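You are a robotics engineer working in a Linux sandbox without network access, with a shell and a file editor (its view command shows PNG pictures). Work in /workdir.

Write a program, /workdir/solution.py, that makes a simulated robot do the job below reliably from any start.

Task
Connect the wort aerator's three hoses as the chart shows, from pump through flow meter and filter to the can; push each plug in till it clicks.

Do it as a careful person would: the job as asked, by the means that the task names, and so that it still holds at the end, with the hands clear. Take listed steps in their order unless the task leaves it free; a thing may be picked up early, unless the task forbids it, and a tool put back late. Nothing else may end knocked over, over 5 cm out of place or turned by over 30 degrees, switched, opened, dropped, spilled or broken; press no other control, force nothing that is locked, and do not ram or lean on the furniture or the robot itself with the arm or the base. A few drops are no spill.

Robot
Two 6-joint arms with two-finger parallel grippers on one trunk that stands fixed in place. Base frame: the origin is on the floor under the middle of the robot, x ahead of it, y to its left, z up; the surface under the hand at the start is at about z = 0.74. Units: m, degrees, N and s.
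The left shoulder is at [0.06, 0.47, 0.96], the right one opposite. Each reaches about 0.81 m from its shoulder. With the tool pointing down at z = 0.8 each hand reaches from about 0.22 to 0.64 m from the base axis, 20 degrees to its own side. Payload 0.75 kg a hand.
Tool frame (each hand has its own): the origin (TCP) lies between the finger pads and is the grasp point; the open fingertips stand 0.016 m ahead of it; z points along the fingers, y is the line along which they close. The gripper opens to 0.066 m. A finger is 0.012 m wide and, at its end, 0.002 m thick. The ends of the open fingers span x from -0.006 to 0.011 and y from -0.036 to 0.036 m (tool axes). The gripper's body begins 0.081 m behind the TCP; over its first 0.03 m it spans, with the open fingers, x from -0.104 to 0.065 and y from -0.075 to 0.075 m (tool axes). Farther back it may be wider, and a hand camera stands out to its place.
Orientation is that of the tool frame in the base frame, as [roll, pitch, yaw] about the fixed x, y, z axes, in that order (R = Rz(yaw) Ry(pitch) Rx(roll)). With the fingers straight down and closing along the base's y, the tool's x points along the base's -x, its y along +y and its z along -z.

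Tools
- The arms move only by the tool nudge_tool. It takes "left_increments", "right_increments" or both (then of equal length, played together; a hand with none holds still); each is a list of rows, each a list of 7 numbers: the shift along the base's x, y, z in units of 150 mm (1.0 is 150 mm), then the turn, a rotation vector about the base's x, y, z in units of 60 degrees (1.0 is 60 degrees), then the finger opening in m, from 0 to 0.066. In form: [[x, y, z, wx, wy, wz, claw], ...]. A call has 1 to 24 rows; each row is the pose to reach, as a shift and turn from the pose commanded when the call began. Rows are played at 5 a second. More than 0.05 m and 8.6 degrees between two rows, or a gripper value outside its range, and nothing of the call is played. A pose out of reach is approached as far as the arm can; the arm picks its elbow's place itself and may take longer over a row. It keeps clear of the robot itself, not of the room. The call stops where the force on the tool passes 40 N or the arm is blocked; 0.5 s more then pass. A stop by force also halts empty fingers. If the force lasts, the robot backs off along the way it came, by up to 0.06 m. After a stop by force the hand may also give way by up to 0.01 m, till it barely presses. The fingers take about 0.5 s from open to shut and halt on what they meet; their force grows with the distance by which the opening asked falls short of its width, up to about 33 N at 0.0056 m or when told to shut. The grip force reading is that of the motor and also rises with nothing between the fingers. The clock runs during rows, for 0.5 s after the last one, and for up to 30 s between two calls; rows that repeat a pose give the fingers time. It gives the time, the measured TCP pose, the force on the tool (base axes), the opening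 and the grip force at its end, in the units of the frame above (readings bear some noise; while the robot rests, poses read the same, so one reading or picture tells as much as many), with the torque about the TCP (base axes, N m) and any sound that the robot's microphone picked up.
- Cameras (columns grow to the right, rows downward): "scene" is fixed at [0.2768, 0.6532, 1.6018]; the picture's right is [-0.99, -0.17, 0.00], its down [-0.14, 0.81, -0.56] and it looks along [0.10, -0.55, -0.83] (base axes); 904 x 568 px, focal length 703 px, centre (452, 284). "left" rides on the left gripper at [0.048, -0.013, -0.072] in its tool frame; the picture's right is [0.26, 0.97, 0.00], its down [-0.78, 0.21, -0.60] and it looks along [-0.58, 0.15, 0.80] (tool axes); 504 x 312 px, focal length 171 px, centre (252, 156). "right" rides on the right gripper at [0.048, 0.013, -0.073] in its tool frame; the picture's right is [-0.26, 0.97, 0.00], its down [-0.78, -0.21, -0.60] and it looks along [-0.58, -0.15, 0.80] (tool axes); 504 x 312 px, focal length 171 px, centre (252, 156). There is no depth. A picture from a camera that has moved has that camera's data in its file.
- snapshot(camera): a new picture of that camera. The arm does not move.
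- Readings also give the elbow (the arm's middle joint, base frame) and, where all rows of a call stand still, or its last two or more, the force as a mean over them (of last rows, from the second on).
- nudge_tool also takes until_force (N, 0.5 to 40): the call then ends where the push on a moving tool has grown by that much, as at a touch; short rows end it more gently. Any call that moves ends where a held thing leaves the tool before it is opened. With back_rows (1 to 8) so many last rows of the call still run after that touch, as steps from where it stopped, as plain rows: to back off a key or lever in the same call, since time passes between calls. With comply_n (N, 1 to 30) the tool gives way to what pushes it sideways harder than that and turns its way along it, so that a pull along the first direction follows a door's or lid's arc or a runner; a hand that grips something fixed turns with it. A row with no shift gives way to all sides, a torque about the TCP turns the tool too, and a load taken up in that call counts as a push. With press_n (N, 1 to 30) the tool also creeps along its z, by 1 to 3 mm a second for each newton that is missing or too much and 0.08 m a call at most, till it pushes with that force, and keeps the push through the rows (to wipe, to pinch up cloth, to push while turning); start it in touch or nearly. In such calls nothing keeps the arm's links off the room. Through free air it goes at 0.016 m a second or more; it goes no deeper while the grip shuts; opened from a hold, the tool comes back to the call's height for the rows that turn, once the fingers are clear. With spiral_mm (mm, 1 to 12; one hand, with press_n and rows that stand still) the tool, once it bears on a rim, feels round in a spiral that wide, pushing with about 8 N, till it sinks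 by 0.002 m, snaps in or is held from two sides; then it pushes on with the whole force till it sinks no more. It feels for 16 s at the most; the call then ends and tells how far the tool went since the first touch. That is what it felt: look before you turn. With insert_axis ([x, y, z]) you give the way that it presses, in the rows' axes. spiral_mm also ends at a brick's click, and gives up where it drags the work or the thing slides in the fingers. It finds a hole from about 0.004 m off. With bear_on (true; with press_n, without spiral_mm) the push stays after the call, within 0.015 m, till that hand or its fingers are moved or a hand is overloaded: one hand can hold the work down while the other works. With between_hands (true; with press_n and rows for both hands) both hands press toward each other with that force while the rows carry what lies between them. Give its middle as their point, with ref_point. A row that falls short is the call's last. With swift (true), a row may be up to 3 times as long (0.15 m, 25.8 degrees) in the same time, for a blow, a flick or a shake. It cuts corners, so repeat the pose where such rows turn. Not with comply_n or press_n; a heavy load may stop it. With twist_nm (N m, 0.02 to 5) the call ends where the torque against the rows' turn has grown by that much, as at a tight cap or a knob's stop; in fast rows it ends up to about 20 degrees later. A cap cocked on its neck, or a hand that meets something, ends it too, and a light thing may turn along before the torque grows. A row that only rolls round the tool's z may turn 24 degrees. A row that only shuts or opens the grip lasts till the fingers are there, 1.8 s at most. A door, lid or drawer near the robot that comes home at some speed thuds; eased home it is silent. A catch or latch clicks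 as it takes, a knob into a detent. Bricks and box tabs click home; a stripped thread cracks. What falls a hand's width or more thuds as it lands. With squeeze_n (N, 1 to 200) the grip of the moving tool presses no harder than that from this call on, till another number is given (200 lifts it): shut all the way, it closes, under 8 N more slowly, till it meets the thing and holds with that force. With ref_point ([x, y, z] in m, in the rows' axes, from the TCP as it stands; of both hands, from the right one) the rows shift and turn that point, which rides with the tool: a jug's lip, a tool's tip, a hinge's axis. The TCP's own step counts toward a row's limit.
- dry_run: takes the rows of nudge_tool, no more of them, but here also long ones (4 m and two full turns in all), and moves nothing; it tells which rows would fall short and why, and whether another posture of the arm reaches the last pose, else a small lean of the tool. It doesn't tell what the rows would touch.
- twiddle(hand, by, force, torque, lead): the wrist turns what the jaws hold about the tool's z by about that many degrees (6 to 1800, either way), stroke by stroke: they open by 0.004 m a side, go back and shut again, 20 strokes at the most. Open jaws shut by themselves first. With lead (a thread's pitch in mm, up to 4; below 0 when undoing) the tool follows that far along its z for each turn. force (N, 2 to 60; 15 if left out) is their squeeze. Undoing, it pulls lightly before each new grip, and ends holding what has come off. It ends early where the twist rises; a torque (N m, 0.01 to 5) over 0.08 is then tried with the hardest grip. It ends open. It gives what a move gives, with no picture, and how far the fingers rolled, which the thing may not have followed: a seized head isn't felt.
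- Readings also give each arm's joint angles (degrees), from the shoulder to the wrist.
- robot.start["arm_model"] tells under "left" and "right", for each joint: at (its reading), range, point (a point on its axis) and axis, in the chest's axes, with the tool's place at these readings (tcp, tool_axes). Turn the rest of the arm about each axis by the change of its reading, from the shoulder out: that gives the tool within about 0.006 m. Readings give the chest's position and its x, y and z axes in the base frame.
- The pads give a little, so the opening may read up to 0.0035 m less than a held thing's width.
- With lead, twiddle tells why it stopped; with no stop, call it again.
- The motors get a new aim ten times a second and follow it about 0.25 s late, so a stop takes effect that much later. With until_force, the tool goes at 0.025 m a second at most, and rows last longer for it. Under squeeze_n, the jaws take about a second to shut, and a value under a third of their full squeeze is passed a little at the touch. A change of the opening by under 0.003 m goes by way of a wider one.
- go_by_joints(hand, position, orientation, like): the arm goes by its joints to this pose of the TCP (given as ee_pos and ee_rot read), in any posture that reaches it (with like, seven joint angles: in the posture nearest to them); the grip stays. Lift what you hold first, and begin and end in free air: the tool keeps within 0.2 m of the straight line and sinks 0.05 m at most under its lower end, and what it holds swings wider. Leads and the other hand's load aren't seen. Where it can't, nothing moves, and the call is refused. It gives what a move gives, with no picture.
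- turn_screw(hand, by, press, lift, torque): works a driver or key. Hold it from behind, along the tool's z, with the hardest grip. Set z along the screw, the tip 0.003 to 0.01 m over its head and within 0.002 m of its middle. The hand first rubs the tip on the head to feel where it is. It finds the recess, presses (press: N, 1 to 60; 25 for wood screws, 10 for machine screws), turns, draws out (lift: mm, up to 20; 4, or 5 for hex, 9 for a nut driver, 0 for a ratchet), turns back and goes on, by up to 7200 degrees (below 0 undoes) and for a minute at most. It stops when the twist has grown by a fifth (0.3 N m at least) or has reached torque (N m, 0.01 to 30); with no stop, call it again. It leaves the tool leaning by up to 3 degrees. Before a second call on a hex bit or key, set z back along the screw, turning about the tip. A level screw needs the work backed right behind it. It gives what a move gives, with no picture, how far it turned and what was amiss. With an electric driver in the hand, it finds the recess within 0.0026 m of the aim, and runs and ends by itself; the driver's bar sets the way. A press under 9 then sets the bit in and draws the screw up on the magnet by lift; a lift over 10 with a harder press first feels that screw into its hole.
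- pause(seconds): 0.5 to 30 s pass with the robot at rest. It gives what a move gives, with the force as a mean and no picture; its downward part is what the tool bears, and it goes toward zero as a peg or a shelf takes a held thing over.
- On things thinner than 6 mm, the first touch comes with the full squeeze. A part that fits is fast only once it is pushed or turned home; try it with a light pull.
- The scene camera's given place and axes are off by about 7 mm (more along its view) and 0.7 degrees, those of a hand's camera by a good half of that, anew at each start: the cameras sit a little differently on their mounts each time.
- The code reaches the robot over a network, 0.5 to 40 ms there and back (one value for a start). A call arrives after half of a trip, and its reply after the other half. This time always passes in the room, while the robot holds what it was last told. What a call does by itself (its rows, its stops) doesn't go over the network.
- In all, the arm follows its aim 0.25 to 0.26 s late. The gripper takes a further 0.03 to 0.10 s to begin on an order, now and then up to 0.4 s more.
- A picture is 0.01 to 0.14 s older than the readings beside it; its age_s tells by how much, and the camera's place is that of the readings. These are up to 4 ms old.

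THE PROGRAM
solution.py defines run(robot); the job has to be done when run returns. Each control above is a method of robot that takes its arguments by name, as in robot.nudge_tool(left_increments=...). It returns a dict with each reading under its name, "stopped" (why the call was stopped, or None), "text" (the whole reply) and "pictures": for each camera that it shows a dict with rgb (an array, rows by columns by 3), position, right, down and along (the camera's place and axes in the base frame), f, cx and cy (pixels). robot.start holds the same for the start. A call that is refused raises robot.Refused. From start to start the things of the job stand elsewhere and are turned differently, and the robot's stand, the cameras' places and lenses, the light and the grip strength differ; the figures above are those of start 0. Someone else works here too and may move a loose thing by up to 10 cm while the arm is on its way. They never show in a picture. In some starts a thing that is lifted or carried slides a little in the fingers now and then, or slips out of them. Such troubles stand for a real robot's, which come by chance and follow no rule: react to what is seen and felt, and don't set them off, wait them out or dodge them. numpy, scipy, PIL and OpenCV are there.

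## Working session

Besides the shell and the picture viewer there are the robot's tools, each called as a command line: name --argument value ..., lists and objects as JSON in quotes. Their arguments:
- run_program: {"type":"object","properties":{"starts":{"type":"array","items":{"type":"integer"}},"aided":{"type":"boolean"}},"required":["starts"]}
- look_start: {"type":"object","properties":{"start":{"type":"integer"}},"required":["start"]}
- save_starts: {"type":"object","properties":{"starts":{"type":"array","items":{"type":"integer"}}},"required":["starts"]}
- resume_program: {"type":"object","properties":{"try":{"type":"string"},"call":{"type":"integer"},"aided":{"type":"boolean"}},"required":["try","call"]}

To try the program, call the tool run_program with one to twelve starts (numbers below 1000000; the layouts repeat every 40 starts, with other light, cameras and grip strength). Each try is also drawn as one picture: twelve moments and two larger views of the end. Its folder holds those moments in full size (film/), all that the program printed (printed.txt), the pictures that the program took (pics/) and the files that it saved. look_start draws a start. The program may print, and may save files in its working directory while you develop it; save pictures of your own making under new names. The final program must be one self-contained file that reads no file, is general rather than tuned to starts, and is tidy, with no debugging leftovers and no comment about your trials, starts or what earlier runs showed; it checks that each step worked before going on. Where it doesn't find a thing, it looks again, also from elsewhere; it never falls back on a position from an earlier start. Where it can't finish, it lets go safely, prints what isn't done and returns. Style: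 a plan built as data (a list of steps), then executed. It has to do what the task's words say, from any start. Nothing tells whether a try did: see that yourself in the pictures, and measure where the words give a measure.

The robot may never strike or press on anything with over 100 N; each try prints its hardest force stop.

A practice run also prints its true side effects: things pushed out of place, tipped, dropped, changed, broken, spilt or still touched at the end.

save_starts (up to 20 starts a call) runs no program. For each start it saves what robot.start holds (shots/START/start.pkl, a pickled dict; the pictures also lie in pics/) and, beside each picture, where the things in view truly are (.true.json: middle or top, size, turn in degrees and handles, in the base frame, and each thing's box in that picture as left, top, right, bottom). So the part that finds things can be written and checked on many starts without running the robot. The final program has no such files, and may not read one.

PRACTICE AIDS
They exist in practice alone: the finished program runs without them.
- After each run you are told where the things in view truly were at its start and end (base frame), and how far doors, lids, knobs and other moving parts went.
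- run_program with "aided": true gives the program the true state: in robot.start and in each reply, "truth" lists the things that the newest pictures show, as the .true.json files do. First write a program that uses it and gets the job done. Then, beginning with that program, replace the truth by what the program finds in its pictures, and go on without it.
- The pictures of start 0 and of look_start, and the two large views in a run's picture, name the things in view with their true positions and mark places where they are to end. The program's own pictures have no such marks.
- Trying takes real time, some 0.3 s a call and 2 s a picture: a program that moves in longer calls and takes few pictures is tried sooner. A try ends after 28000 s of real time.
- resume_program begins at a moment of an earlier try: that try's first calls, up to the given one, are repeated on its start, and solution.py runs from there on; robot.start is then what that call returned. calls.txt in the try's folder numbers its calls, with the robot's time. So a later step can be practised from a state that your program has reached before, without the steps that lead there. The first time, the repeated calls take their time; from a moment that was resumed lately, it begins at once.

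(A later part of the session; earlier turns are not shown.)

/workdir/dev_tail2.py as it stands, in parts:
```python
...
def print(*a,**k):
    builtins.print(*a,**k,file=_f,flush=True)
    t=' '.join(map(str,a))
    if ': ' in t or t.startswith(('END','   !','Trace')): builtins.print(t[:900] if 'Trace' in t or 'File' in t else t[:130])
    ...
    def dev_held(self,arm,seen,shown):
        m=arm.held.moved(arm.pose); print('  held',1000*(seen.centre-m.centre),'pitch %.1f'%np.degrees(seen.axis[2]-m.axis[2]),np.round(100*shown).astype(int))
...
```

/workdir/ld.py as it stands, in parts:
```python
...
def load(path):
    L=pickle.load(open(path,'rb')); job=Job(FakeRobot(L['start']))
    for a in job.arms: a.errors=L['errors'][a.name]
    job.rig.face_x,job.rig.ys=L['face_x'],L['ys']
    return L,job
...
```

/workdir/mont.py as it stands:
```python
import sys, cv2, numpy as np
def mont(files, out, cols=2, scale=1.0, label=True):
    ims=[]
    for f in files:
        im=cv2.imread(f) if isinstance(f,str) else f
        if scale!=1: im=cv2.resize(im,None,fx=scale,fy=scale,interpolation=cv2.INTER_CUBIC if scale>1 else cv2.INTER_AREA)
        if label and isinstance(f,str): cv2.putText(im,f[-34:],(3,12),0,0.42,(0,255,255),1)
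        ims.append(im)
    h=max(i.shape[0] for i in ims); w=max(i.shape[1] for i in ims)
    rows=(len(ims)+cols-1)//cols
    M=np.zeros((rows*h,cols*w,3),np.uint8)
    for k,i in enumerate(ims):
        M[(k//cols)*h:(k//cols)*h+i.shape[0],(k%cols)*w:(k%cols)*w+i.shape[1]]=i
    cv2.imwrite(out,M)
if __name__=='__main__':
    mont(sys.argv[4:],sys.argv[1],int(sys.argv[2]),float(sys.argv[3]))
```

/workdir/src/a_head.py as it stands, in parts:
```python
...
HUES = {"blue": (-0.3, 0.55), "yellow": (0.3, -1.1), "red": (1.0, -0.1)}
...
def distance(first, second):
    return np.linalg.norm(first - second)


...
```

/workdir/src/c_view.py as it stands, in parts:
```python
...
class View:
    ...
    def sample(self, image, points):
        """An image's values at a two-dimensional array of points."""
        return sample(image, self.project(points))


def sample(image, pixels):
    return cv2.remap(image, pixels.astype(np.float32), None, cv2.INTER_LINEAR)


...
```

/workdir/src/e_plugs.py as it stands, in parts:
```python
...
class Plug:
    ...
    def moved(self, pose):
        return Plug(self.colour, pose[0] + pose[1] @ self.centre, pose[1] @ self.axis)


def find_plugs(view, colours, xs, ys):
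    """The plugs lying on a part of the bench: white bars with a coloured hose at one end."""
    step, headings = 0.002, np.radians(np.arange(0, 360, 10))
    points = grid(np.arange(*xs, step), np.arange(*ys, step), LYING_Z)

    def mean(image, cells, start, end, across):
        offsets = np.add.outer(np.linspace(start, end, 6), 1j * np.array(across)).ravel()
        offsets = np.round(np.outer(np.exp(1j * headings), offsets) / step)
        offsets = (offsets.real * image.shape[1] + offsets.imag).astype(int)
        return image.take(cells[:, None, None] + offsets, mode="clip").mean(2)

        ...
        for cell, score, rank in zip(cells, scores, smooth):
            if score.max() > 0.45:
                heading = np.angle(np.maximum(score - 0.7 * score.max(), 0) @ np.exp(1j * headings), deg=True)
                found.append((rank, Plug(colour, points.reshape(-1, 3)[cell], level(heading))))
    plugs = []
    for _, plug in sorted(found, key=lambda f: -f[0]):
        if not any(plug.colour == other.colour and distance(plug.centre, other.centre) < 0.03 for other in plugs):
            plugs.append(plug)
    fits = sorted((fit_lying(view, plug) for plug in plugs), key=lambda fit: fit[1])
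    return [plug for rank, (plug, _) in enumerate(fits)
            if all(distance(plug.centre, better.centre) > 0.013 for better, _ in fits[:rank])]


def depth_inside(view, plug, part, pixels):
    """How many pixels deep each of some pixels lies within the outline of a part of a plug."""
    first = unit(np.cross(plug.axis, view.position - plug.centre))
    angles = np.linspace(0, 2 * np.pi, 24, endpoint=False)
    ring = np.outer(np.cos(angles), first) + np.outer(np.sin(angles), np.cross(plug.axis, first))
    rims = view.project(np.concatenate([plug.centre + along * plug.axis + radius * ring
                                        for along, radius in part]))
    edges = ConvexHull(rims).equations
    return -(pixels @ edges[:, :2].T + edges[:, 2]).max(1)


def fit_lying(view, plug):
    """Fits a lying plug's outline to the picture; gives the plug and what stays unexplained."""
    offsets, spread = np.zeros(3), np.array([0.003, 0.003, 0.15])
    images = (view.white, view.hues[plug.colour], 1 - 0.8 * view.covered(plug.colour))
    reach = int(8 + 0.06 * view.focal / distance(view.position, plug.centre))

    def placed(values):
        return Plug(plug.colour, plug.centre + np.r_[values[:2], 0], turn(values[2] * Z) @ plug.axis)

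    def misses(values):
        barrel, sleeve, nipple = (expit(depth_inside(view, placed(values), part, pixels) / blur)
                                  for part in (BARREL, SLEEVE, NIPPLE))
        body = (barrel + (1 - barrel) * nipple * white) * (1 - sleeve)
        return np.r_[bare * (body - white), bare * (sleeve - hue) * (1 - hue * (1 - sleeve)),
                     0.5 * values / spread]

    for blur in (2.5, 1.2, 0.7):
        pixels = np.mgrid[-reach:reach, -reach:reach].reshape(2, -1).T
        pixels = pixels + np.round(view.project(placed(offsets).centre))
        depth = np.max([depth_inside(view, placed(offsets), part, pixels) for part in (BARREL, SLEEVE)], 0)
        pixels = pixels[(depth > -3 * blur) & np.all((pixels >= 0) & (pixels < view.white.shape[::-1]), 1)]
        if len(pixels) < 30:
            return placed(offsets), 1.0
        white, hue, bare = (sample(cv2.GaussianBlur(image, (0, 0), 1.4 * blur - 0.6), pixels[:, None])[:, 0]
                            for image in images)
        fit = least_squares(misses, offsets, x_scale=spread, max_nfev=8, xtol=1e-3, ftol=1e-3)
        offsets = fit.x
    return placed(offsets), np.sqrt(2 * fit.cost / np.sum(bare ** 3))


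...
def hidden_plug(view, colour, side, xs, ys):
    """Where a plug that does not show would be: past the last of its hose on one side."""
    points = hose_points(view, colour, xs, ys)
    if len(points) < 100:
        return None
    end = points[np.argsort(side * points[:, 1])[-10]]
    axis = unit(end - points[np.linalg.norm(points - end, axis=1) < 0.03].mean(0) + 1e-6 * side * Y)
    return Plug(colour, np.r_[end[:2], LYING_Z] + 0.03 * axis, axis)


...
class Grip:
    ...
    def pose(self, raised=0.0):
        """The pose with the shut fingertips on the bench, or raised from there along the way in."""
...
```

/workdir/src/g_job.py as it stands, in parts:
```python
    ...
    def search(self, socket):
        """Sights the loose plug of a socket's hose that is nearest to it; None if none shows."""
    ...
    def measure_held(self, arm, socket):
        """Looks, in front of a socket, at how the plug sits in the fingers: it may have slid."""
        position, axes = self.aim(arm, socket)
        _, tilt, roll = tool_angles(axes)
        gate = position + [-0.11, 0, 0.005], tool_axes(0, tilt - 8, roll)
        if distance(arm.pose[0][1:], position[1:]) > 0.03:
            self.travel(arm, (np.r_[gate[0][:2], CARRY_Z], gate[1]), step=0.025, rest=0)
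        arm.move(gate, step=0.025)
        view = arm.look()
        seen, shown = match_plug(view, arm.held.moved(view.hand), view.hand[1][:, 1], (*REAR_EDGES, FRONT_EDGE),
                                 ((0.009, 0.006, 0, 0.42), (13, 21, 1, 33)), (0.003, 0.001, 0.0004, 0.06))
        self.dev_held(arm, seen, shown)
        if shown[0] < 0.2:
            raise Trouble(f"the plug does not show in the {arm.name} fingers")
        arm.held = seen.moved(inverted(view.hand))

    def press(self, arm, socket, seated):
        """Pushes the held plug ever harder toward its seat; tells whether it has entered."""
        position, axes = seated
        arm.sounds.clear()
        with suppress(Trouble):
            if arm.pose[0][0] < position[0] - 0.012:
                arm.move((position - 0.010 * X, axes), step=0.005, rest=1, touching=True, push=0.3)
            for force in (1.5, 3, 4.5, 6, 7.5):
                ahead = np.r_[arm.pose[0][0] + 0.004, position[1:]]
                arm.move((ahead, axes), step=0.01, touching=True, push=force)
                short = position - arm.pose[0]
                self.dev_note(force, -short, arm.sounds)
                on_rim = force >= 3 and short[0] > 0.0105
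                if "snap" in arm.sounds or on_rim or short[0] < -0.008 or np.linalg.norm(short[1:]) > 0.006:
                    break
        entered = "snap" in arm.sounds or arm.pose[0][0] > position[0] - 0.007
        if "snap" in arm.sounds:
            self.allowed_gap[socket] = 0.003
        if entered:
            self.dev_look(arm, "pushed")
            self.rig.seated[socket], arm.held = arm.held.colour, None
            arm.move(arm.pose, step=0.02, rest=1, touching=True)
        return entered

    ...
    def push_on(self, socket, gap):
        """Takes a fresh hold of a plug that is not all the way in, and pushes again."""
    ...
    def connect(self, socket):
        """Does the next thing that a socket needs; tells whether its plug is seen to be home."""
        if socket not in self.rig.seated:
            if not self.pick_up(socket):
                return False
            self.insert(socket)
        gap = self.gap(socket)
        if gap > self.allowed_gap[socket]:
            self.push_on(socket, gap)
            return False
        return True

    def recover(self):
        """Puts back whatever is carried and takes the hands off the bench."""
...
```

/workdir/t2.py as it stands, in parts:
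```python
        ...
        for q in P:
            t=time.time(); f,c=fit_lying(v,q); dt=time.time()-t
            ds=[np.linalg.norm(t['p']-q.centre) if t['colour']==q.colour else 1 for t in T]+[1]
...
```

View /workdir/view/a.png

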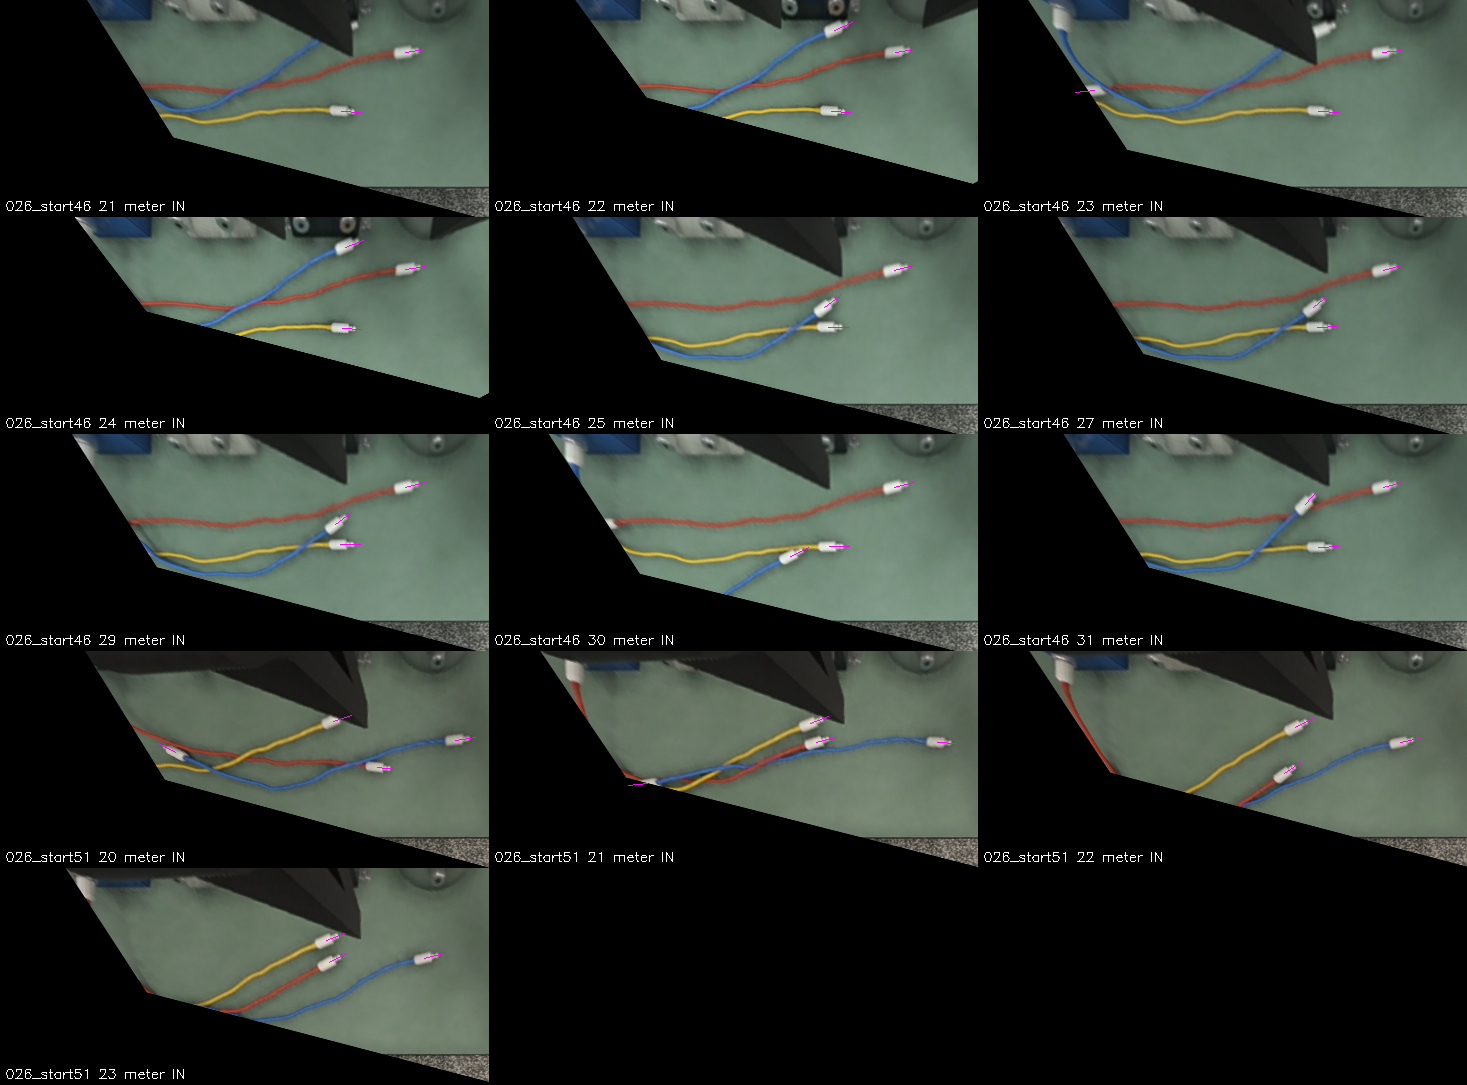

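```bash
cd /workdir && python - <<'E'
from ld import *
np.set_printoptions(precision=1,suppress=True)
L,job=load('runs/026_start51/log.pkl')
C=[c for c in L['calls'] if 278<c['t']<292 and c['arm']=='left']
for c in C: print('%.1f'%c['t'],1000*(c['pose'][0]-C[0]['pose'][0]),1000*(c['sent'][0]-C[0]['sent'][0]),np.degrees(c['read']),np.array(c['F']))
D=[]
for p in sorted(glob.glob('runs/02[56]*/dev.txt')):
    d={};s=None
    for l in open(p):
        m=re.match(r'(\w+ [A-Z]+) \w+ t=',l)
        if m: s=m.group(1)
        m=re.search(r'gap (-?[\d.]+)',l)
        if m: d.setdefault(s,[]).append(float(m.group(1)))
    D+=[v[-1]-v[-2] for v in d.values()]
print(np.sort(D))
E
python t11.py '02[456]*'
```

```text
278.8 [0. 0. 0.] [0. 0. 0.] [-53.8 -52.8  92.   28.8  38.  -74.2] [-4.7  4.8  2.5]
280.1 [  2.4  -3.2 -21.7] [  41.2 -200.     0.6] [-53.7 -49.8  92.1  31.3  34.7 -77.2] [ 0.3 -0.7  4. ]
282.1 [ 57.6   5.3 -35.4] [  41.4 -199.9  -25.1] [-48.3 -45.5  90.   43.2  26.9 -85.5] [-5.   4.6  3.1]
283.2 [ 79.1  -0.9 -31.1] [ 100.4 -195.2  -33.4] [-46.8 -43.6  85.1  39.9  28.2 -80.3] [-6.2  6.   1.7]
284.1 [ 88.2  -1.2 -30.4] [ 121.9 -200.1  -28.2] [-46.  -43.   84.   39.8  27.5 -79.3] [-4.6  4.6  2.9]
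285.7 [ 98.4  -2.  -30.4] [ 131.8 -201.5  -26.8] [-45.1 -41.8  81.3  36.8  28.7 -75.2] [-6.9  6.   2.5]
287.0 [ 98.3  -3.6 -32.1] [ 144.1 -199.1  -26.4] [-45.2 -41.4  81.   36.7  28.7 -74.7] [-13.2   8.8   3.9]
288.5 [ 98.4  -3.8 -31.5] [ 152.2 -196.3  -24.5] [-45.3 -41.4  80.8  37.1  29.  -74.6] [-14.9   7.2  -3.1]
290.0 [ 70.7  -4.2 -33. ] [ 160.4 -193.8   -9.5] [-48.  -43.9  86.4  42.3  27.9 -83.5] [ 6.9 -7.8 -5.2]
[-0.7 -0.7 -0.7 -0.6 -0.6 -0.6 -0.6 -0.4 -0.4 -0.4 -0.4 -0.4 -0.3 -0.3 -0.3 -0.3 -0.3 -0.3 -0.3 -0.3 -0.3 -0.3 -0.3 -0.3 -0.3 -0.3 -0.3 -0.3 -0.3 -0.3 -0.3
 -0.3 -0.1 -0.1 -0.1  0.   0.   0.   0.   0.   0.   0.   0.   0.   0.   0.   0.   0.   0.   0.   0.   0.   0.   0.   0.   0.   0.   0.   0.   0.   0.   0.1
  0.1  0.3  0.3  0.3  0.3  0.3  0.3  0.3  0.3  0.3  0.3  0.3  0.3  0.3  0.3  0.3  0.3  0.3  0.4  0.4  0.6  0.6]
n 377 miss 1 false 10 hover 122 [0.4671 0.8863 0.1449] [1.1946 1.3696 1.1241] 11
```

View /workdir/view/a.png

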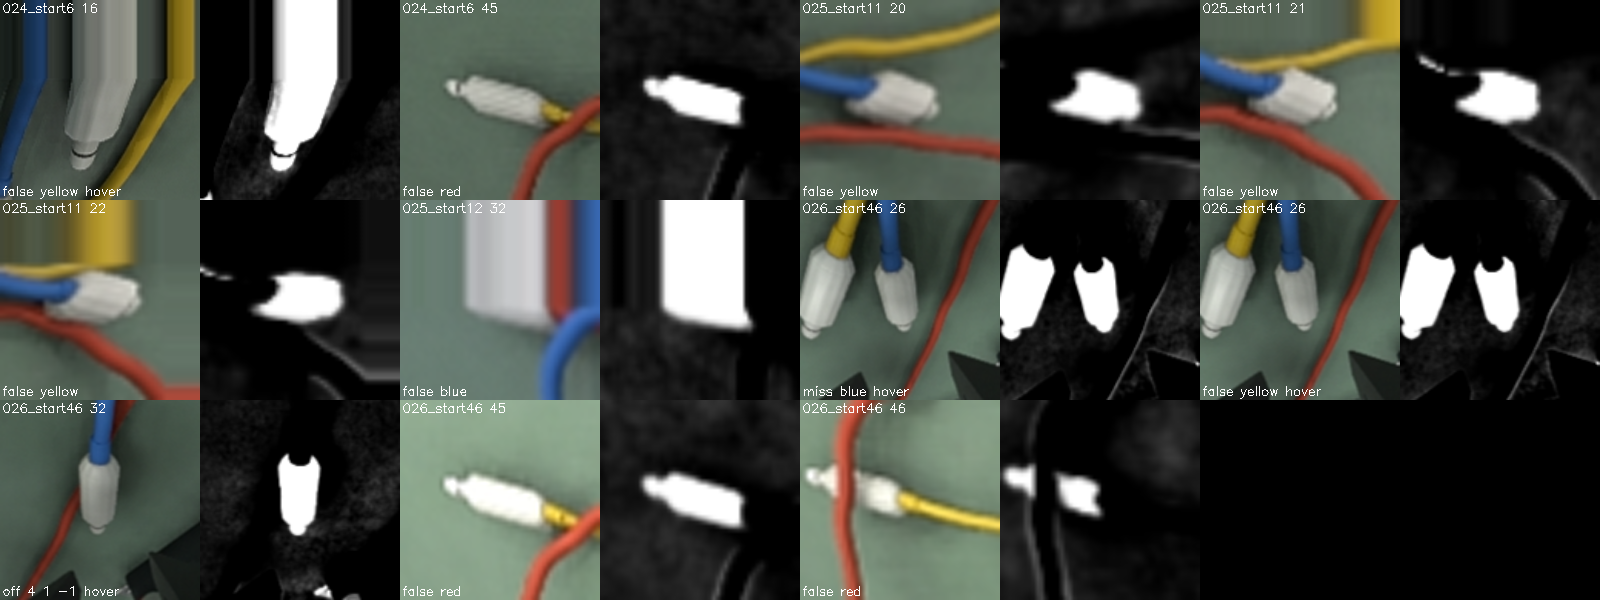

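```bash
cd /workdir && python - <<'E'
s=open('src/e_plugs.py').read()
s=s.replace('''        return Plug(self.colour, pose[0] + pose[1] @ self.centre, pose[1] @ self.axis)
''','''        return Plug(self.colour, pose[0] + pose[1] @ self.centre, pose[1] @ self.axis)

    def colour_lead(self, view, length, rivals=HUES):
        """By how much its own colour prevails over others on a length of hose right behind it."""
        points = self.centre - np.linspace(0.025, 0.025 + length, 12)[None, :, None] * self.axis
        shown = {colour: view.sample(view.hues[colour], points).mean() for colour in rivals}
        return shown.pop(self.colour) - max(shown.values(), default=0)
''')
old=s[s.index("    fits = sorted((fit_lying"):s.index("def depth_inside")]
new='''    plugs = [fit_lying(view, plug) for plug in plugs]
    plugs = [plug for plug in plugs if plug and plug.colour_lead(view, 0.018, colours) > 0.15]
    plugs.sort(key=lambda plug: -plug.colour_lead(view, 0.018, colours))
    return [plug for rank, plug in enumerate(plugs)
            if all(distance(plug.centre, better.centre) > 0.013 for better in plugs[:rank])]


'''
s=s.replace(old,new)
s=s.replace('''"""Fits a lying plug's outline to the picture; gives the plug and what stays unexplained."""''','''"""Fits a lying plug's outline to the picture; None if it is outside of it."""''')
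s=s.replace("            return placed(offsets), 1.0\n","            return None\n")
s=s.replace('''        fit = least_squares(misses, offsets, x_scale=spread, max_nfev=8, xtol=1e-3, ftol=1e-3)
        offsets = fit.x
    return placed(offsets), np.sqrt(2 * fit.cost / np.sum(bare ** 3))
''','''        offsets = least_squares(misses, offsets, x_scale=spread, max_nfev=8, xtol=1e-3, ftol=1e-3).x
    return placed(offsets)
''')
open('src/e_plugs.py','w').write(s)
s=open('src/g_job.py').read()
s=s.replace("        if shown[0] < 0.2:\n","        if shown[0] < 0.2 or seen.colour_lead(view, 0.008) < 0.3:\n")
s=s.replace("self.dev_held(arm, seen, shown)","self.dev_held(arm, seen, np.r_[shown, seen.colour_lead(view, 0.008)])")
s=s.replace('''            self.push_on(socket, gap)
            return False
        return True
''','''            self.push_on(socket, gap)
            return False
        self.allowed_gap[socket] = min(self.allowed_gap[socket], max(gap, -0.001) + 0.0012)
        return True
''')
s=s.replace("self.allowed_gap[socket] = 0.003\n","self.allowed_gap[socket] = 0.004\n")
open('src/g_job.py','w').write(s)
E
sed -i 's/f,c=fit_lying(v,q);/f,c=q,0;/' t2.py; python t11.py '02[0-6]*' & python t2.py; wait
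```

```text
226 1.430511474609375e-06
[1.073  1.235  0.8869 1.073  1.235  0.8869 0.     0.3687]
[2.7137 3.46   2.6734 2.7137 3.46   2.6734 0.     0.6198]
[ 6.8884  5.862  14.5302  6.8884  5.862  14.5302  0.      0.6855]
n 555 miss 6 false 3 hover 175 [0.1999 0.5196 0.1163] [1.0596 1.5767 1.1597] 8
```

```bash
cd /workdir && ls && wc -l src/*.py dev_tail2.py && cat build.sh && cat src/a_head.py src/b_arm.py
```

```text
an1.py
an2.py
base.py
build.sh
cal1.py
cal2.py
cal3.py
cal4.py
col1.py
des1.py
dev.txt
dev_exp.py
dev_tail1.py
dev_tail2.py
e1.py
exp1.py
exp1full.py
geo.py
held.py
kin.py
ld.py
mont.py
obs.pkl
obs2.pkl
pics
rigs.py
runs
see1.py
see2.py
shots
sock1.py
sol_v1.py
solution.py
src
src_v1
st.py
start0
t1.py
t10.py
t11.py
t12.py
t13.py
t14.py
t15.py
t2.py
t3.py
t4.py
t5.py
t6.py
t7.py
t8.py
t9.py
tip1.py
view
zoomlog.py
  131 src/a_head.py
  148 src/b_arm.py
  141 src/c_view.py
  106 src/d_rig.py
  250 src/e_plugs.py
  108 src/f_job.py
  399 src/g_job.py
   85 dev_tail2.py
 1368 total
cd /workdir && cat src/[a-g]_*.py dev_tail2.py > solution.py && python -c "import solution"
"""Connects the wort aerator's three hoses with two arms and their hand cameras.

The sockets are surveyed first; they also calibrate both arms. Then each plug is found,
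picked up, measured in the fingers and pushed home until it clicks. Units: m and degrees.
"""
from contextlib import suppress
from dataclasses import dataclass, replace
from itertools import islice, product

import cv2
import numpy as np
from scipy import ndimage
from scipy.optimize import least_squares
from scipy.spatial import ConvexHull
from scipy.spatial.transform import Rotation
from scipy.special import expit

X, Y, Z = np.eye(3)
BENCH_Z = 0.74
# Nothing is laid down farther from the sockets than this, for the bench's edge is near.
BENCH_DEPTH = 0.22

# A plug, along its axis from its middle toward its tip: (place, radius).
PLUG_RADIUS = 0.008
BARREL = ((-0.0215, 0.005), (-0.0175, PLUG_RADIUS), (0.0095, PLUG_RADIUS))
SLEEVE = ((-0.0295, 0.0035), (-0.0215, 0.0035))
NIPPLE = ((0.0095, 0.0042), (0.0215, 0.0042))
# The edges that it shows from behind: places, radius, angles round it, weight, what lies inside.
REAR_EDGES = (([-0.0232], 0.0037, np.linspace(-90, 90, 9), 0.7, "hose"),
              ([-0.03, -0.028, -0.026], 0.0036, [-90, 90], 0.3, "hose"),
              ([-0.0185], 0.0082, [-130, -115, -100, -85, 85, 100, 115, 130], 0.7, "any"),
              ([-0.012, 0.002, 0.007], 0.0082, [-84, 84], 0.3, "any"))
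FRONT_EDGE = ([0.0095], 0.0076, np.linspace(-50, 50, 11), 1, "white")
PLUG_TIP, PLUG_SHOULDER = 0.0215, 0.0095
LYING_Z = BENCH_Z + PLUG_RADIUS
HOSE_RADIUS, HOSE_LENGTH = 0.003, 0.47
# Hose colours as (log red/green, log blue/green), relative to the bench.
HUES = {"blue": (-0.3, 0.55), "yellow": (0.3, -1.1), "red": (1.0, -0.1)}

# The sockets stand in a row, facing the robot.
SOCKET_Z, SOCKET_LENGTH, PAIR_SPACING = BENCH_Z + 0.05, 0.022, 0.07
SOCKETS = ("pump OUT", "filter IN", "filter OUT", "meter IN", "meter OUT", "can AIR")
CHART = (("pump OUT", "meter IN"), ("meter OUT", "filter IN"), ("filter OUT", "can AIR"))
# The blocks of each device: (depth from, depth to, half width, height), from its front.
DEVICES = {
    "pump": ((0, 0.095, 0.048, 0.106),),
    "filter": ((0, 0.066, 0.06, 0.111), (0.003, 0.063, 0.03, 0.19)),
    "meter": ((0, 0.055, 0.06, 0.106), (0.015, 0.045, 0.022, 0.215)),
    "can": ((0, 0.16, 0.025, 0.18), (0.004, 0.15, 0.045, 0.18), (0.014, 0.14, 0.063, 0.19),
            (0.032, 0.12, 0.078, 0.2), (0.04, 0.12, 0.05, 0.27)),
}

# The gripper, in its own frame.
WIDE, GRIP_TILT, CARRY_Z = 0.066, 32, BENCH_Z + 0.095
HEEL, TOE = np.array([0.0105, 0, 0.016]), np.array([-0.006, 0, 0.016])
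FINGERTIP, PALM = np.array([0.002, 0, 0.0195]), np.array([-0.016, 0, -0.082])
# Down at the bench, the robot's own platform keeps the palm ahead of this x.
PLATFORM_X = 0.258


class Trouble(Exception):
    """A step did not work."""


# ---------------------------------------------------------------- geometry

def unit(vector):
    return np.asarray(vector, float) / np.linalg.norm(vector)


def distance(first, second):
    return np.linalg.norm(first - second)


def inverted(pose):
    return -pose[0] @ pose[1], pose[1].T


def turn(vector):
    return Rotation.from_rotvec(vector).as_matrix()


def turn_vector(matrix):
    return Rotation.from_matrix(matrix).as_rotvec()


def wrap(radians):
    return (radians + np.pi) % (2 * np.pi) - np.pi


def level(heading):
    return np.array([np.cos(np.radians(heading)), np.sin(np.radians(heading)), 0.0])


def heading_of(direction):
    return np.degrees(np.arctan2(direction[1], direction[0]))


def tool_axes(heading, tilt, roll=0.0):
    """Fingers down, facing `heading`, tipped forward by `tilt` and rolled about the heading."""
    lean = Rotation.from_euler("ZXY", [heading, roll, -tilt], degrees=True)
    return lean.as_matrix() @ np.diag([-1.0, 1.0, -1.0])


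def tool_angles(axes):
    lean = Rotation.from_matrix(axes @ np.diag([-1.0, 1.0, -1.0]))
    heading, roll, pitch = lean.as_euler("ZXY", degrees=True)
    return np.array([heading, -pitch, roll])


def finger_direction(axes):
    """The way down between the fingers, whatever the hand's tilt."""
    heading, _, roll = tool_angles(axes)
    return tool_axes(heading, 0, roll)[:, 2]


def grid(xs, ys, zs):
    return np.squeeze(np.stack(np.meshgrid(xs, ys, zs, indexing="ij"), -1))


def hand_outline(opening):
    """Points on the outside of the hand: those of the fingers, and those of its body."""
    width, thickness, length = grid(np.linspace(0, 1, 4), [-1, 0, 1], np.linspace(0, 0.084, 8)).reshape(-1, 3).T
    finger = np.transpose([-0.006 - 0.33 * length + width * (0.017 + 0.55 * length),
                           opening / 2 + (thickness + 1) / 2 * (0.003 + 0.41 * length), 0.016 - length])
    body = [*product((-0.035, 0.025), np.linspace(-0.075, 0.075, 7), (-0.085, -0.11)),
            *product((-0.06, -0.085, -0.104), (-0.021, 0, 0.021), (-0.098,)),
            *product((-0.112,), (-0.021, 0, 0.021), (-0.118, -0.14)),
            *product((0.069,), (-0.025, 0.025), (-0.072, -0.09)),
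            *product((-0.035, 0.035), (-0.04, 0.04), (-0.16, -0.2))]
    return np.concatenate([finger, finger * [1, -1, 1]]), np.array(body)


# ---------------------------------------------------------------- arms

class Arm:
    """One arm. Poses are (position, axes), true as far as the arm is calibrated."""

    JOINT_AXES = (Z, Y, Y, X, Y, X)
    WRIST_TO_TOOL = np.array([[0, 0, 1.0], [0, 1, 0], [-1, 0, 0]])
    FRICTION = np.radians([0.08, 0.68, 0.38, 0.15, 0.2, 0.15])
    STIFFNESS = np.array([43, 265, 227, 10, 37, 10.4])
    # How far readings may be off: the joints, the arm's foot, the camera's place and axes.
    ERROR_SPREAD = np.r_[np.radians([0.7, 0.4, 0.4, 2.5, 2, 2.5]), [0.005] * 6,
                         np.radians([0.4] * 3)]

    def __init__(self, robot, name):
        self.robot, self.name, self.side = robot, name, 1 if name == "left" else -1
        model, chest = robot.start["arm_model"][name], robot.start["chest position"]
        chain = np.array([*(model["point"][i] for i in (1, 3, 5)), model["tcp"]]) + chest
        self.shoulder = chain[0]
        self.upper, self.fore, self.hand = np.linalg.norm(np.diff(chain, axis=0), axis=1)
        self.errors = np.zeros(len(self.ERROR_SPREAD))
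        self.opening = WIDE
        self.sounds = []
        self.held = None  # the plug in the fingers, in the tool frame
        self.load = None  # the grip with which something was taken off the bench
        self.take(robot.start)
        self.sent = self.forward(self.read)
        self.sag, self.slack = np.zeros(6), np.zeros(6)

    def take(self, reply):
        axes = Rotation.from_euler("xyz", reply[self.name + "_ee_rot"], degrees=True).as_matrix()
        self.read = self.inverse(np.array(reply[self.name + "_ee_pos"]), axes)
        self.width = reply[self.name + "_grip_width"]
        if reply.get("heard"):
            self.sounds.append(str(reply["heard"]))

    def forward(self, joints):
        position, axes = self.shoulder, np.eye(3)
        lengths = (0, self.upper, self.fore, 0, self.hand, 0)
        for axis, angle, length in zip(self.JOINT_AXES, np.transpose(joints), lengths):
            axes = axes @ turn(np.multiply.outer(angle, axis))
            position = position + length * axes[..., 0]
        return position, axes @ self.WRIST_TO_TOOL

    def inverse(self, position, axes):
        wrist = position - self.hand * axes[:, 2] - self.shoulder
        span = np.clip(np.linalg.norm(wrist), 0.05, self.upper + self.fore - 1e-6)
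        waist, dip = np.arctan2(wrist[1], wrist[0]), np.arctan2(-wrist[2], np.hypot(*wrist[:2]))
        rise = np.arccos((self.upper ** 2 + span ** 2 - self.fore ** 2) / (2 * self.upper * span))
        drop = np.arccos((self.fore ** 2 + span ** 2 - self.upper ** 2) / (2 * self.fore * span))
        forearm = Rotation.from_euler("ZY", [waist, dip + drop]).as_matrix()
        bend = Rotation.from_matrix(forearm.T @ axes @ self.WRIST_TO_TOOL.T)
        return np.r_[waist, dip - rise, rise + drop, bend.as_euler("XYX")]

    def true_pose(self, joints, errors):
        position, axes = self.forward(joints + errors[:6])
        return position + errors[6:9], axes

    @property
    def pose(self):
        return self.true_pose(self.read, self.errors)

    @property
    def span(self):
        return max(self.opening, self.width)

    def joints_for(self, pose):
        return self.inverse(pose[0] - self.errors[6:9], pose[1]) - self.errors[:6]

    def ease(self, pose):
        """Degrees to spare before the elbow or the wrist is straight, or a joint at its end."""
        _, shoulder, elbow, twist, bend, roll = np.degrees(self.joints_for(pose))
        return min(elbow - 22, 150 - elbow, shoulder + 150, bend - 12, 120 - bend,
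                   160 - abs(twist), 170 - abs(roll))

    def path(self, start, end, step=0.04):
        """Poses along the straight way, with a gentle start and stop."""
        angles = np.array([tool_angles(start[1]), tool_angles(end[1])])
        angles[:, 0] = (angles[:, 0] + 40 * self.side + 180) % 360 - 180 - 40 * self.side
        shift, swing = end[0] - start[0], angles[1] - angles[0]
        bound = np.linalg.norm(swing[1:]) + abs(swing[0])
        count = int(np.ceil(1.5 * max(np.linalg.norm(shift) / step, bound / 8, 0.5)))
        shares = [3 * t * t - 2 * t ** 3 for t in np.arange(1, count + 1) / count]
        return [(start[0] + s * shift, tool_axes(*(angles[0] + s * swing))) for s in shares]

    def play(self, poses):
        """Sends commanded poses; gives the reason if the robot stopped short of them."""
        for first in range(0, len(poses), 24):
            part = poses[first:first + 24]
            rows = [[*(position - self.sent[0]) / 0.15,
                     *turn_vector(axes @ self.sent[1].T) / np.radians(60), self.opening]
                    for position, axes in part]
            try:
                reply = self.robot.nudge_tool(**{self.name + "_increments": rows})
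            except self.robot.Refused as refusal:
                return str(refusal)
            self.take(reply)
            self.sent = part[-1]
            stopped = reply["stopped"] or ("out of reach" if "out of reach" in reply["text"] else None)
            if stopped:
                self.sent = self.forward(self.read)
                return stopped
        return None

    def wind_up(self, joints, force):
        """How far the soft joints give when the held plug pushes with a force."""
        position, axes = self.forward(joints + 1e-5 * np.r_[np.zeros((1, 6)), np.eye(6)])
        points = position + axes @ (self.held.centre + PLUG_SHOULDER * self.held.axis)
        return (points[1:] - points[0]) @ force / 1e-5 / self.STIFFNESS

    def move(self, pose, step=0.04, rest=2, touching=False, push=0):
        """Goes straight to a pose, allowing for the sag and the friction of the joints."""
        before, goal = self.read, self.joints_for(pose)
        way = wrap(goal - before)
        slack = np.where(abs(way) > np.radians(0.06), self.FRICTION * np.sign(way), self.slack)
        if push:
            goal = goal + self.wind_up(goal, push * X)
        poses = self.path(self.sent, self.forward(goal + self.sag + slack), step)
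        stopped = self.play(poses + poses[-1:] * rest)
        if stopped:
            raise Trouble(f"the {self.name} arm stopped: {stopped}")
        moved, lag = wrap(self.read - before), wrap(self.inverse(*self.sent) - self.read)
        self.slack = np.where(abs(moved) > np.radians(0.12), self.FRICTION * np.sign(moved),
                              np.clip(lag - self.sag, -self.FRICTION, self.FRICTION))
        if rest and not touching:
            self.sag = lag - self.slack

    def settle(self, pose, tolerance, tries=5):
        """Moves to a pose and corrects until the position is within a tolerance on each axis."""
        for _ in range(tries):
            self.move(pose, step=0.02, rest=1)
            if np.all(abs(self.pose[0] - pose[0]) <= tolerance):
                break

    def grip(self, opening):
        if opening != self.opening:
            self.opening = opening
            if all(self.play([self.sent] * 4) for _ in range(3)):
                raise Trouble(f"the {self.name} fingers keep being stopped")

    def shut_on(self, radius):
        self.grip(0.0)
        if not 2 * radius - 0.0035 < self.width < 2 * radius + 0.0005:
            raise Trouble(f"the {self.name} fingers shut on {1000 * self.width:.1f} mm")

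    def look(self):
        return View(self.robot.snapshot(camera=self.name)["pictures"][self.name], self)
```

```bash
cd /workdir && cat src/c_view.py src/d_rig.py
```

```text
# ---------------------------------------------------------------- pictures

class View:
    """A hand camera's picture, with its colours measured against the green bench."""

    def __init__(self, picture, arm):
        self.arm, self.joints = arm, arm.read
        self.focal, self.middle = picture["f"], np.array([picture["cx"], picture["cy"]]) - 0.5
        position, axes = arm.forward(arm.read)
        given = np.transpose([picture["right"], picture["down"], picture["along"]])
        self.mount = (axes.T @ (picture["position"] - position),
                      axes.T @ Rotation.from_matrix(given).as_matrix())
        self.locate()

        self.rgb = np.asarray(picture["rgb"], np.float32)
        self.logs = np.log(cv2.GaussianBlur(self.rgb, (0, 0), 0.8) + 12)
        logs = np.log(cv2.GaussianBlur(self.rgb, (0, 0), 0.6) + 6)
        red, blue, light = logs[..., 0] - logs[..., 1], logs[..., 2] - logs[..., 1], logs.mean(2)
        bench = (abs(red + blue + 0.38) < 0.22) & (abs(red - blue) < 0.45) & (light > np.log(50))
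        if bench.sum() < 500:
            bench = light > np.median(light)
        self.bench_level = np.exp(np.median(light[bench]))
        red, blue, self.light = (m - np.median(m[bench]) for m in (red, blue, light))
        lit = np.clip((self.light + 1.1) / 0.3, 0, 1)
        self.hues = {}
        for colour, hue in HUES.items():
            (along, across), full = unit(hue).tolist(), float(np.hypot(*hue))
            depth, off = red * along + blue * across, abs(red * across - blue * along)
            self.hues[colour] = (np.clip((depth / full - 0.15) / 0.45, 0, 1) * lit
                                 * np.clip((0.12 + 0.42 * depth - off) / 0.1, 0, 1))
        tint = np.hypot(red - 0.15, blue - 0.09)
        self.tint = np.minimum(tint + 1 - lit, 0.16)
        green = np.float32((tint > 0.09) & (np.hypot(red, blue) < 0.12)) * lit
        gloss, shade = (cv2.blur(green * image, (61, 61)) / (cv2.blur(green, (61, 61)) + 0.02)
                        for image in (0.175 - tint, self.light))
        self.white = (np.clip((0.2 - gloss - tint) / 0.1, 0, 1) * lit
                      * np.clip((self.light - np.minimum(shade, 0) + 0.1) / 0.4, 0, 1))

    def covered(self, colour):
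        """Where a hose of another colour hides what lies under it."""
        others = np.max([hue for name, hue in self.hues.items() if name != colour], axis=0)
        return cv2.dilate(others, None)

    def on_hand(self, errors):
        """The camera's place and axes in the tool frame."""
        return self.mount[0] + errors[9:12], turn(errors[12:15]) @ self.mount[1]

    def locate(self):
        self.hand = self.arm.true_pose(self.joints, self.arm.errors)
        offset, lens = self.on_hand(self.arm.errors)
        self.position, self.axes = self.hand[0] + self.hand[1] @ offset, self.hand[1] @ lens

    def pixels(self, local):
        return self.middle + self.focal * local[..., :2] / np.maximum(local[..., 2:], 1e-3)

    def project(self, points):
        return self.pixels((points - self.position) @ self.axes)

    def meet(self, pixel, axis, value):
        """Where a pixel's ray meets the plane on which one coordinate has a value."""
        ray = self.axes @ np.r_[(pixel - self.middle) / self.focal, 1]
        return self.position + ray * (value - self.position[axis]) / ray[axis]

    def sample(self, image, points):
        """An image's values at a two-dimensional array of points."""
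        return sample(image, self.project(points))


def sample(image, pixels):
    return cv2.remap(image, pixels.astype(np.float32), None, cv2.INTER_LINEAR)


def find_bores(view, face_x, ys, margin):
    """(score, pixel) of each dark bore in a bright ring on the upright plane at face_x."""
    step = 0.0007
    points = grid(face_x, np.arange(*ys, step), SOCKET_Z + np.arange(-margin - 0.01, margin + 0.01, step))
    image = view.sample(view.rgb.mean(2), points)
    radius = np.hypot(*np.mgrid[-13:14, -13:14]) * step
    blur = 0.55 * (face_x - view.position[0]) / view.focal
    disc = np.float32(radius < 0.0088) / np.sum(radius < 0.0088)
    ring = 1 / (1 + np.exp((0.0042 - radius) / blur))
    ring = ring - np.sum(ring * disc)
    spread = cv2.filter2D(image ** 2, -1, disc) - cv2.filter2D(image, -1, disc) ** 2
    score = (cv2.filter2D(image, -1, np.float32(ring * disc))
             / np.sqrt(np.sum(ring ** 2 * disc) * (np.maximum(spread, 0) + 9)))
    peaks = (score > 0.8) & (score == ndimage.maximum_filter(score, 15))
    found = []
    for i, j in np.argwhere(peaks[13:-13, 13:-13]) + 13:
        rows = np.array([score[i - 1:i + 2, j], score[i, j - 1:j + 2]])
        offset = 0.5 * (rows[:, 0] - rows[:, 2]) / (rows @ [1, -2, 1] - 1e-9)
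        found.append((score[i, j], view.project(points[i, j] + step * np.r_[0, offset])))
    return found


def find_sockets(view, face_xs, margin=0.035):
    """The pixels of the socket mouths in a view, if the row is near one of face_xs."""
    found = []
    for face_x in face_xs:
        half = min(0.45, 1.3 * (face_x - view.position[0]))
        found += find_bores(view, face_x, view.position[1] + np.array([-half, half]), margin)
    pixels = []
    for _, pixel in sorted(found, key=lambda f: -f[0]):
        if all(np.linalg.norm(pixel - other) > 6 for other in pixels):
            pixels.append(pixel)
    return pixels


def name_sockets(view, pixels, face_x):
    """Names the sockets that the picture alone tells: on the blue pump, or in pairs."""
    named = {}
    mouths = [(view.meet(pixel, 0, face_x), pixel) for pixel in pixels]
    for mouth, pixel in mouths:
        beside = mouth + grid(SOCKET_LENGTH, [-0.02, 0.02], [-0.008, 0, 0.008])
        if view.sample(view.hues["blue"], beside).mean(1).max() > 0.6:
            named["pump OUT"] = pixel
    for (left, left_pixel), (right, right_pixel) in product(mouths, mouths):
        if abs(left[1] - right[1] - PAIR_SPACING) < 0.018 and abs(left[2] - right[2]) < 0.01:
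            between = (left + right) / 2 + grid(SOCKET_LENGTH, [-0.006, 0, 0.006], [-0.006, 0.006])
            device = "filter" if np.median(view.sample(view.light, between)) > -0.55 else "meter"
            named[device + " IN"], named[device + " OUT"] = left_pixel, right_pixel
    return named


def find_heels(views):
    """The pixels of the open fingertips' rear corners: the fingers are dark in every view."""
    light = np.sort([v.rgb.mean(2) / v.bench_level for v in views], axis=0)[-2]
    light = cv2.resize(np.float32(light), None, fx=4, fy=4, interpolation=cv2.INTER_CUBIC)
    parts, _ = ndimage.label(cv2.morphologyEx(np.uint8(light < 0.6), cv2.MORPH_OPEN, None))
    fingers = (np.argwhere(np.isin(parts, parts[-40][parts[-40] > 0]))[:, ::-1] - 1.5) / 4
    offset, lens = views[0].mount
    corners = []
    for side in (1, -1):
        heel = HEEL + side * WIDE / 2 * Y
        near, beyond = views[0].pixels((heel + [[0, 0, 0], [2e-3, -side * 1e-3, 1e-3]] - offset) @ lens)
        close = fingers[np.linalg.norm(fingers - near, axis=1) < 40]
        if not len(close):
            raise Trouble("the fingertips cannot be made out")
        corners.append(close[np.argmax(close @ (beyond - near))])
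    return np.array(corners)


# ---------------------------------------------------------------- the devices

class Rig:
    """The row of devices: where the sockets are and what the hands must keep off."""

    def __init__(self, face_x):
        self.face_x, self.ys = face_x, {}
        self.seated = {}  # the colour of the plug in each socket that has one

    @property
    def middle(self):
        return (max(self.ys.values()) + min(self.ys.values())) / 2

    def mouth(self, socket):
        return np.array([self.face_x, self.ys[socket], SOCKET_Z])

    def seat(self, socket):
        """The middle of a plug that is home in a socket."""
        return self.mouth(socket) - 0.0075 * X

    def anchors(self, colour):
        """Where a hose is held by its plugs in sockets."""
        return [self.seat(socket) - 0.06 * X for socket, seated in self.seated.items() if seated == colour]

    def blocks(self):
        front = self.face_x + SOCKET_LENGTH
        if len(self.ys) < len(SOCKETS):
            return np.array([[(self.face_x - 0.02, -1, 0), (2, 1, BENCH_Z + 0.27)]])
        blocks = [[(front + 0.085, -1, 0), (2, 1, 1.3)]]
        for device, parts in DEVICES.items():
            y = np.mean([y for socket, y in self.ys.items() if socket.startswith(device)])
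            blocks += [[(front + near, y - half, 0), (front + far, y + half, BENCH_Z + height)]
                       for near, far, half, height in parts]
        for socket, y in self.ys.items():
            out = 0.045 if socket in self.seated else 0
            blocks.append([(self.face_x - out, y - 0.011, SOCKET_Z - 0.011),
                           (front, y + 0.011, SOCKET_Z + 0.011)])
        return np.array(blocks)

    def clearance(self, pose, opening, fingers=True):
        """The room that the hand has to spare, beyond a small margin, from devices and bench."""
        blocks = self.blocks()
        spare = []
        for outline, margin in zip(hand_outline(opening), (0.003, 0.007)):
            points = pose[0] + outline @ pose[1].T
            beyond = np.maximum(blocks[:, 0] - points[:, None], points[:, None] - blocks[:, 1])
            gaps = np.linalg.norm(np.maximum(beyond, 0), axis=2) + np.minimum(beyond.max(2), 0)
            spare.append(gaps.min() - margin)
        return min(*spare[not fingers:], points[:, 2].min() - BENCH_Z - 0.007)

    def adjust(self, sightings, heels):
        """Fits the sockets' places and the arms' errors to (view, socket, pixel) sightings."""
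        sockets, arms = list(self.ys), list(heels)
        spread = np.r_[[0.1] * (1 + len(sockets)), np.tile(Arm.ERROR_SPREAD, len(arms))]
        prior = np.r_[self.face_x, list(self.ys.values()), np.zeros(len(arms) * len(Arm.ERROR_SPREAD))]
        values = np.r_[prior[:1 + len(sockets)], np.concatenate([arm.errors for arm in arms])]
        corners = HEEL + np.outer([1, -1], (WIDE + 0.001) / 2 * Y)

        def misses(values):
            found = []
            for arm, errors in zip(arms, np.split(values[1 + len(sockets):], len(arms))):
                views, names, pixels = zip(*[s for s in sightings if s[0].arm is arm])
                mouths = np.array([(values[0], values[1 + sockets.index(n)], SOCKET_Z) for n in names])
                position, axes = arm.true_pose(np.array([v.joints for v in views]), errors)
                offset, lens = (np.array(part) for part in zip(*[v.mount for v in views]))
                offset, lens = offset + errors[9:12], turn(errors[12:15]) @ lens
                in_hand = np.einsum("ni,nij->nj", mouths - position, axes)
                found.append((views[0].pixels(np.einsum("ni,nij->nj", in_hand - offset, lens)) - pixels) / 0.25)
                found.append((views[0].pixels((corners - offset[0]) @ lens[0]) - heels[arm]) / 0.6)
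            return np.concatenate(found)

        for scale in (100, 20, 6, 3, 3):
            weights = 1 / np.sqrt(1 + np.sum(misses(values) ** 2, axis=1, keepdims=True) / scale ** 2)
            values = least_squares(lambda v: np.r_[np.ravel(weights * misses(v)), (v - prior) / spread],
                                   values, x_scale=spread, max_nfev=4).x
        self.face_x, self.ys = values[0], dict(zip(sockets, values[1:]))
        for arm, errors in zip(arms, np.split(values[1 + len(sockets):], len(arms))):
            arm.errors = errors
        return 0.25 * np.median(np.linalg.norm(misses(values), axis=1))

    def measure(self, looks, heels):
        """Tells the sockets in (view, pixels) looks apart and calibrates the arms on them."""
        sightings = [(view, socket, pixel) for view, pixels in looks
                     for socket, pixel in name_sockets(view, pixels, self.face_x).items()]
        if any(sum(s[0].arm is arm for s in sightings) < 6 for arm in heels):
            return False
        self.ys = {name: np.median([v.meet(p, 0, self.face_x)[1] for v, n, p in sightings if n == name])
                   for name in SOCKETS if any(s[1] == name for s in sightings)}
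        self.adjust(sightings, heels)

        mouths = []
        for view, pixels in looks:
            view.locate()
            mouths += [(view, pixel, view.meet(pixel, 0, self.face_x)) for pixel in pixels]
        mouths = [(view, pixel, m[1]) for view, pixel, m in mouths if abs(m[2] - SOCKET_Z) < 0.005]
        rest = [y for *_, y in mouths if all(abs(y - known) > 0.05 for known in self.ys.values())]
        if rest and len(self.ys) == len(SOCKETS) - 1:
            self.ys["can AIR"] = min(rest, key=lambda y: np.sum(np.minimum(abs(rest - y), 0.01)))
        sightings = [(view, socket, pixel) for view, pixel, y in mouths
                     for socket, known in self.ys.items() if abs(y - known) < 0.008]
        if any(sum(s[1] == socket for s in sightings) < 2 for socket in SOCKETS):
            self.ys = {}
            return False
        return self.adjust(sightings, heels) < 0.6
```

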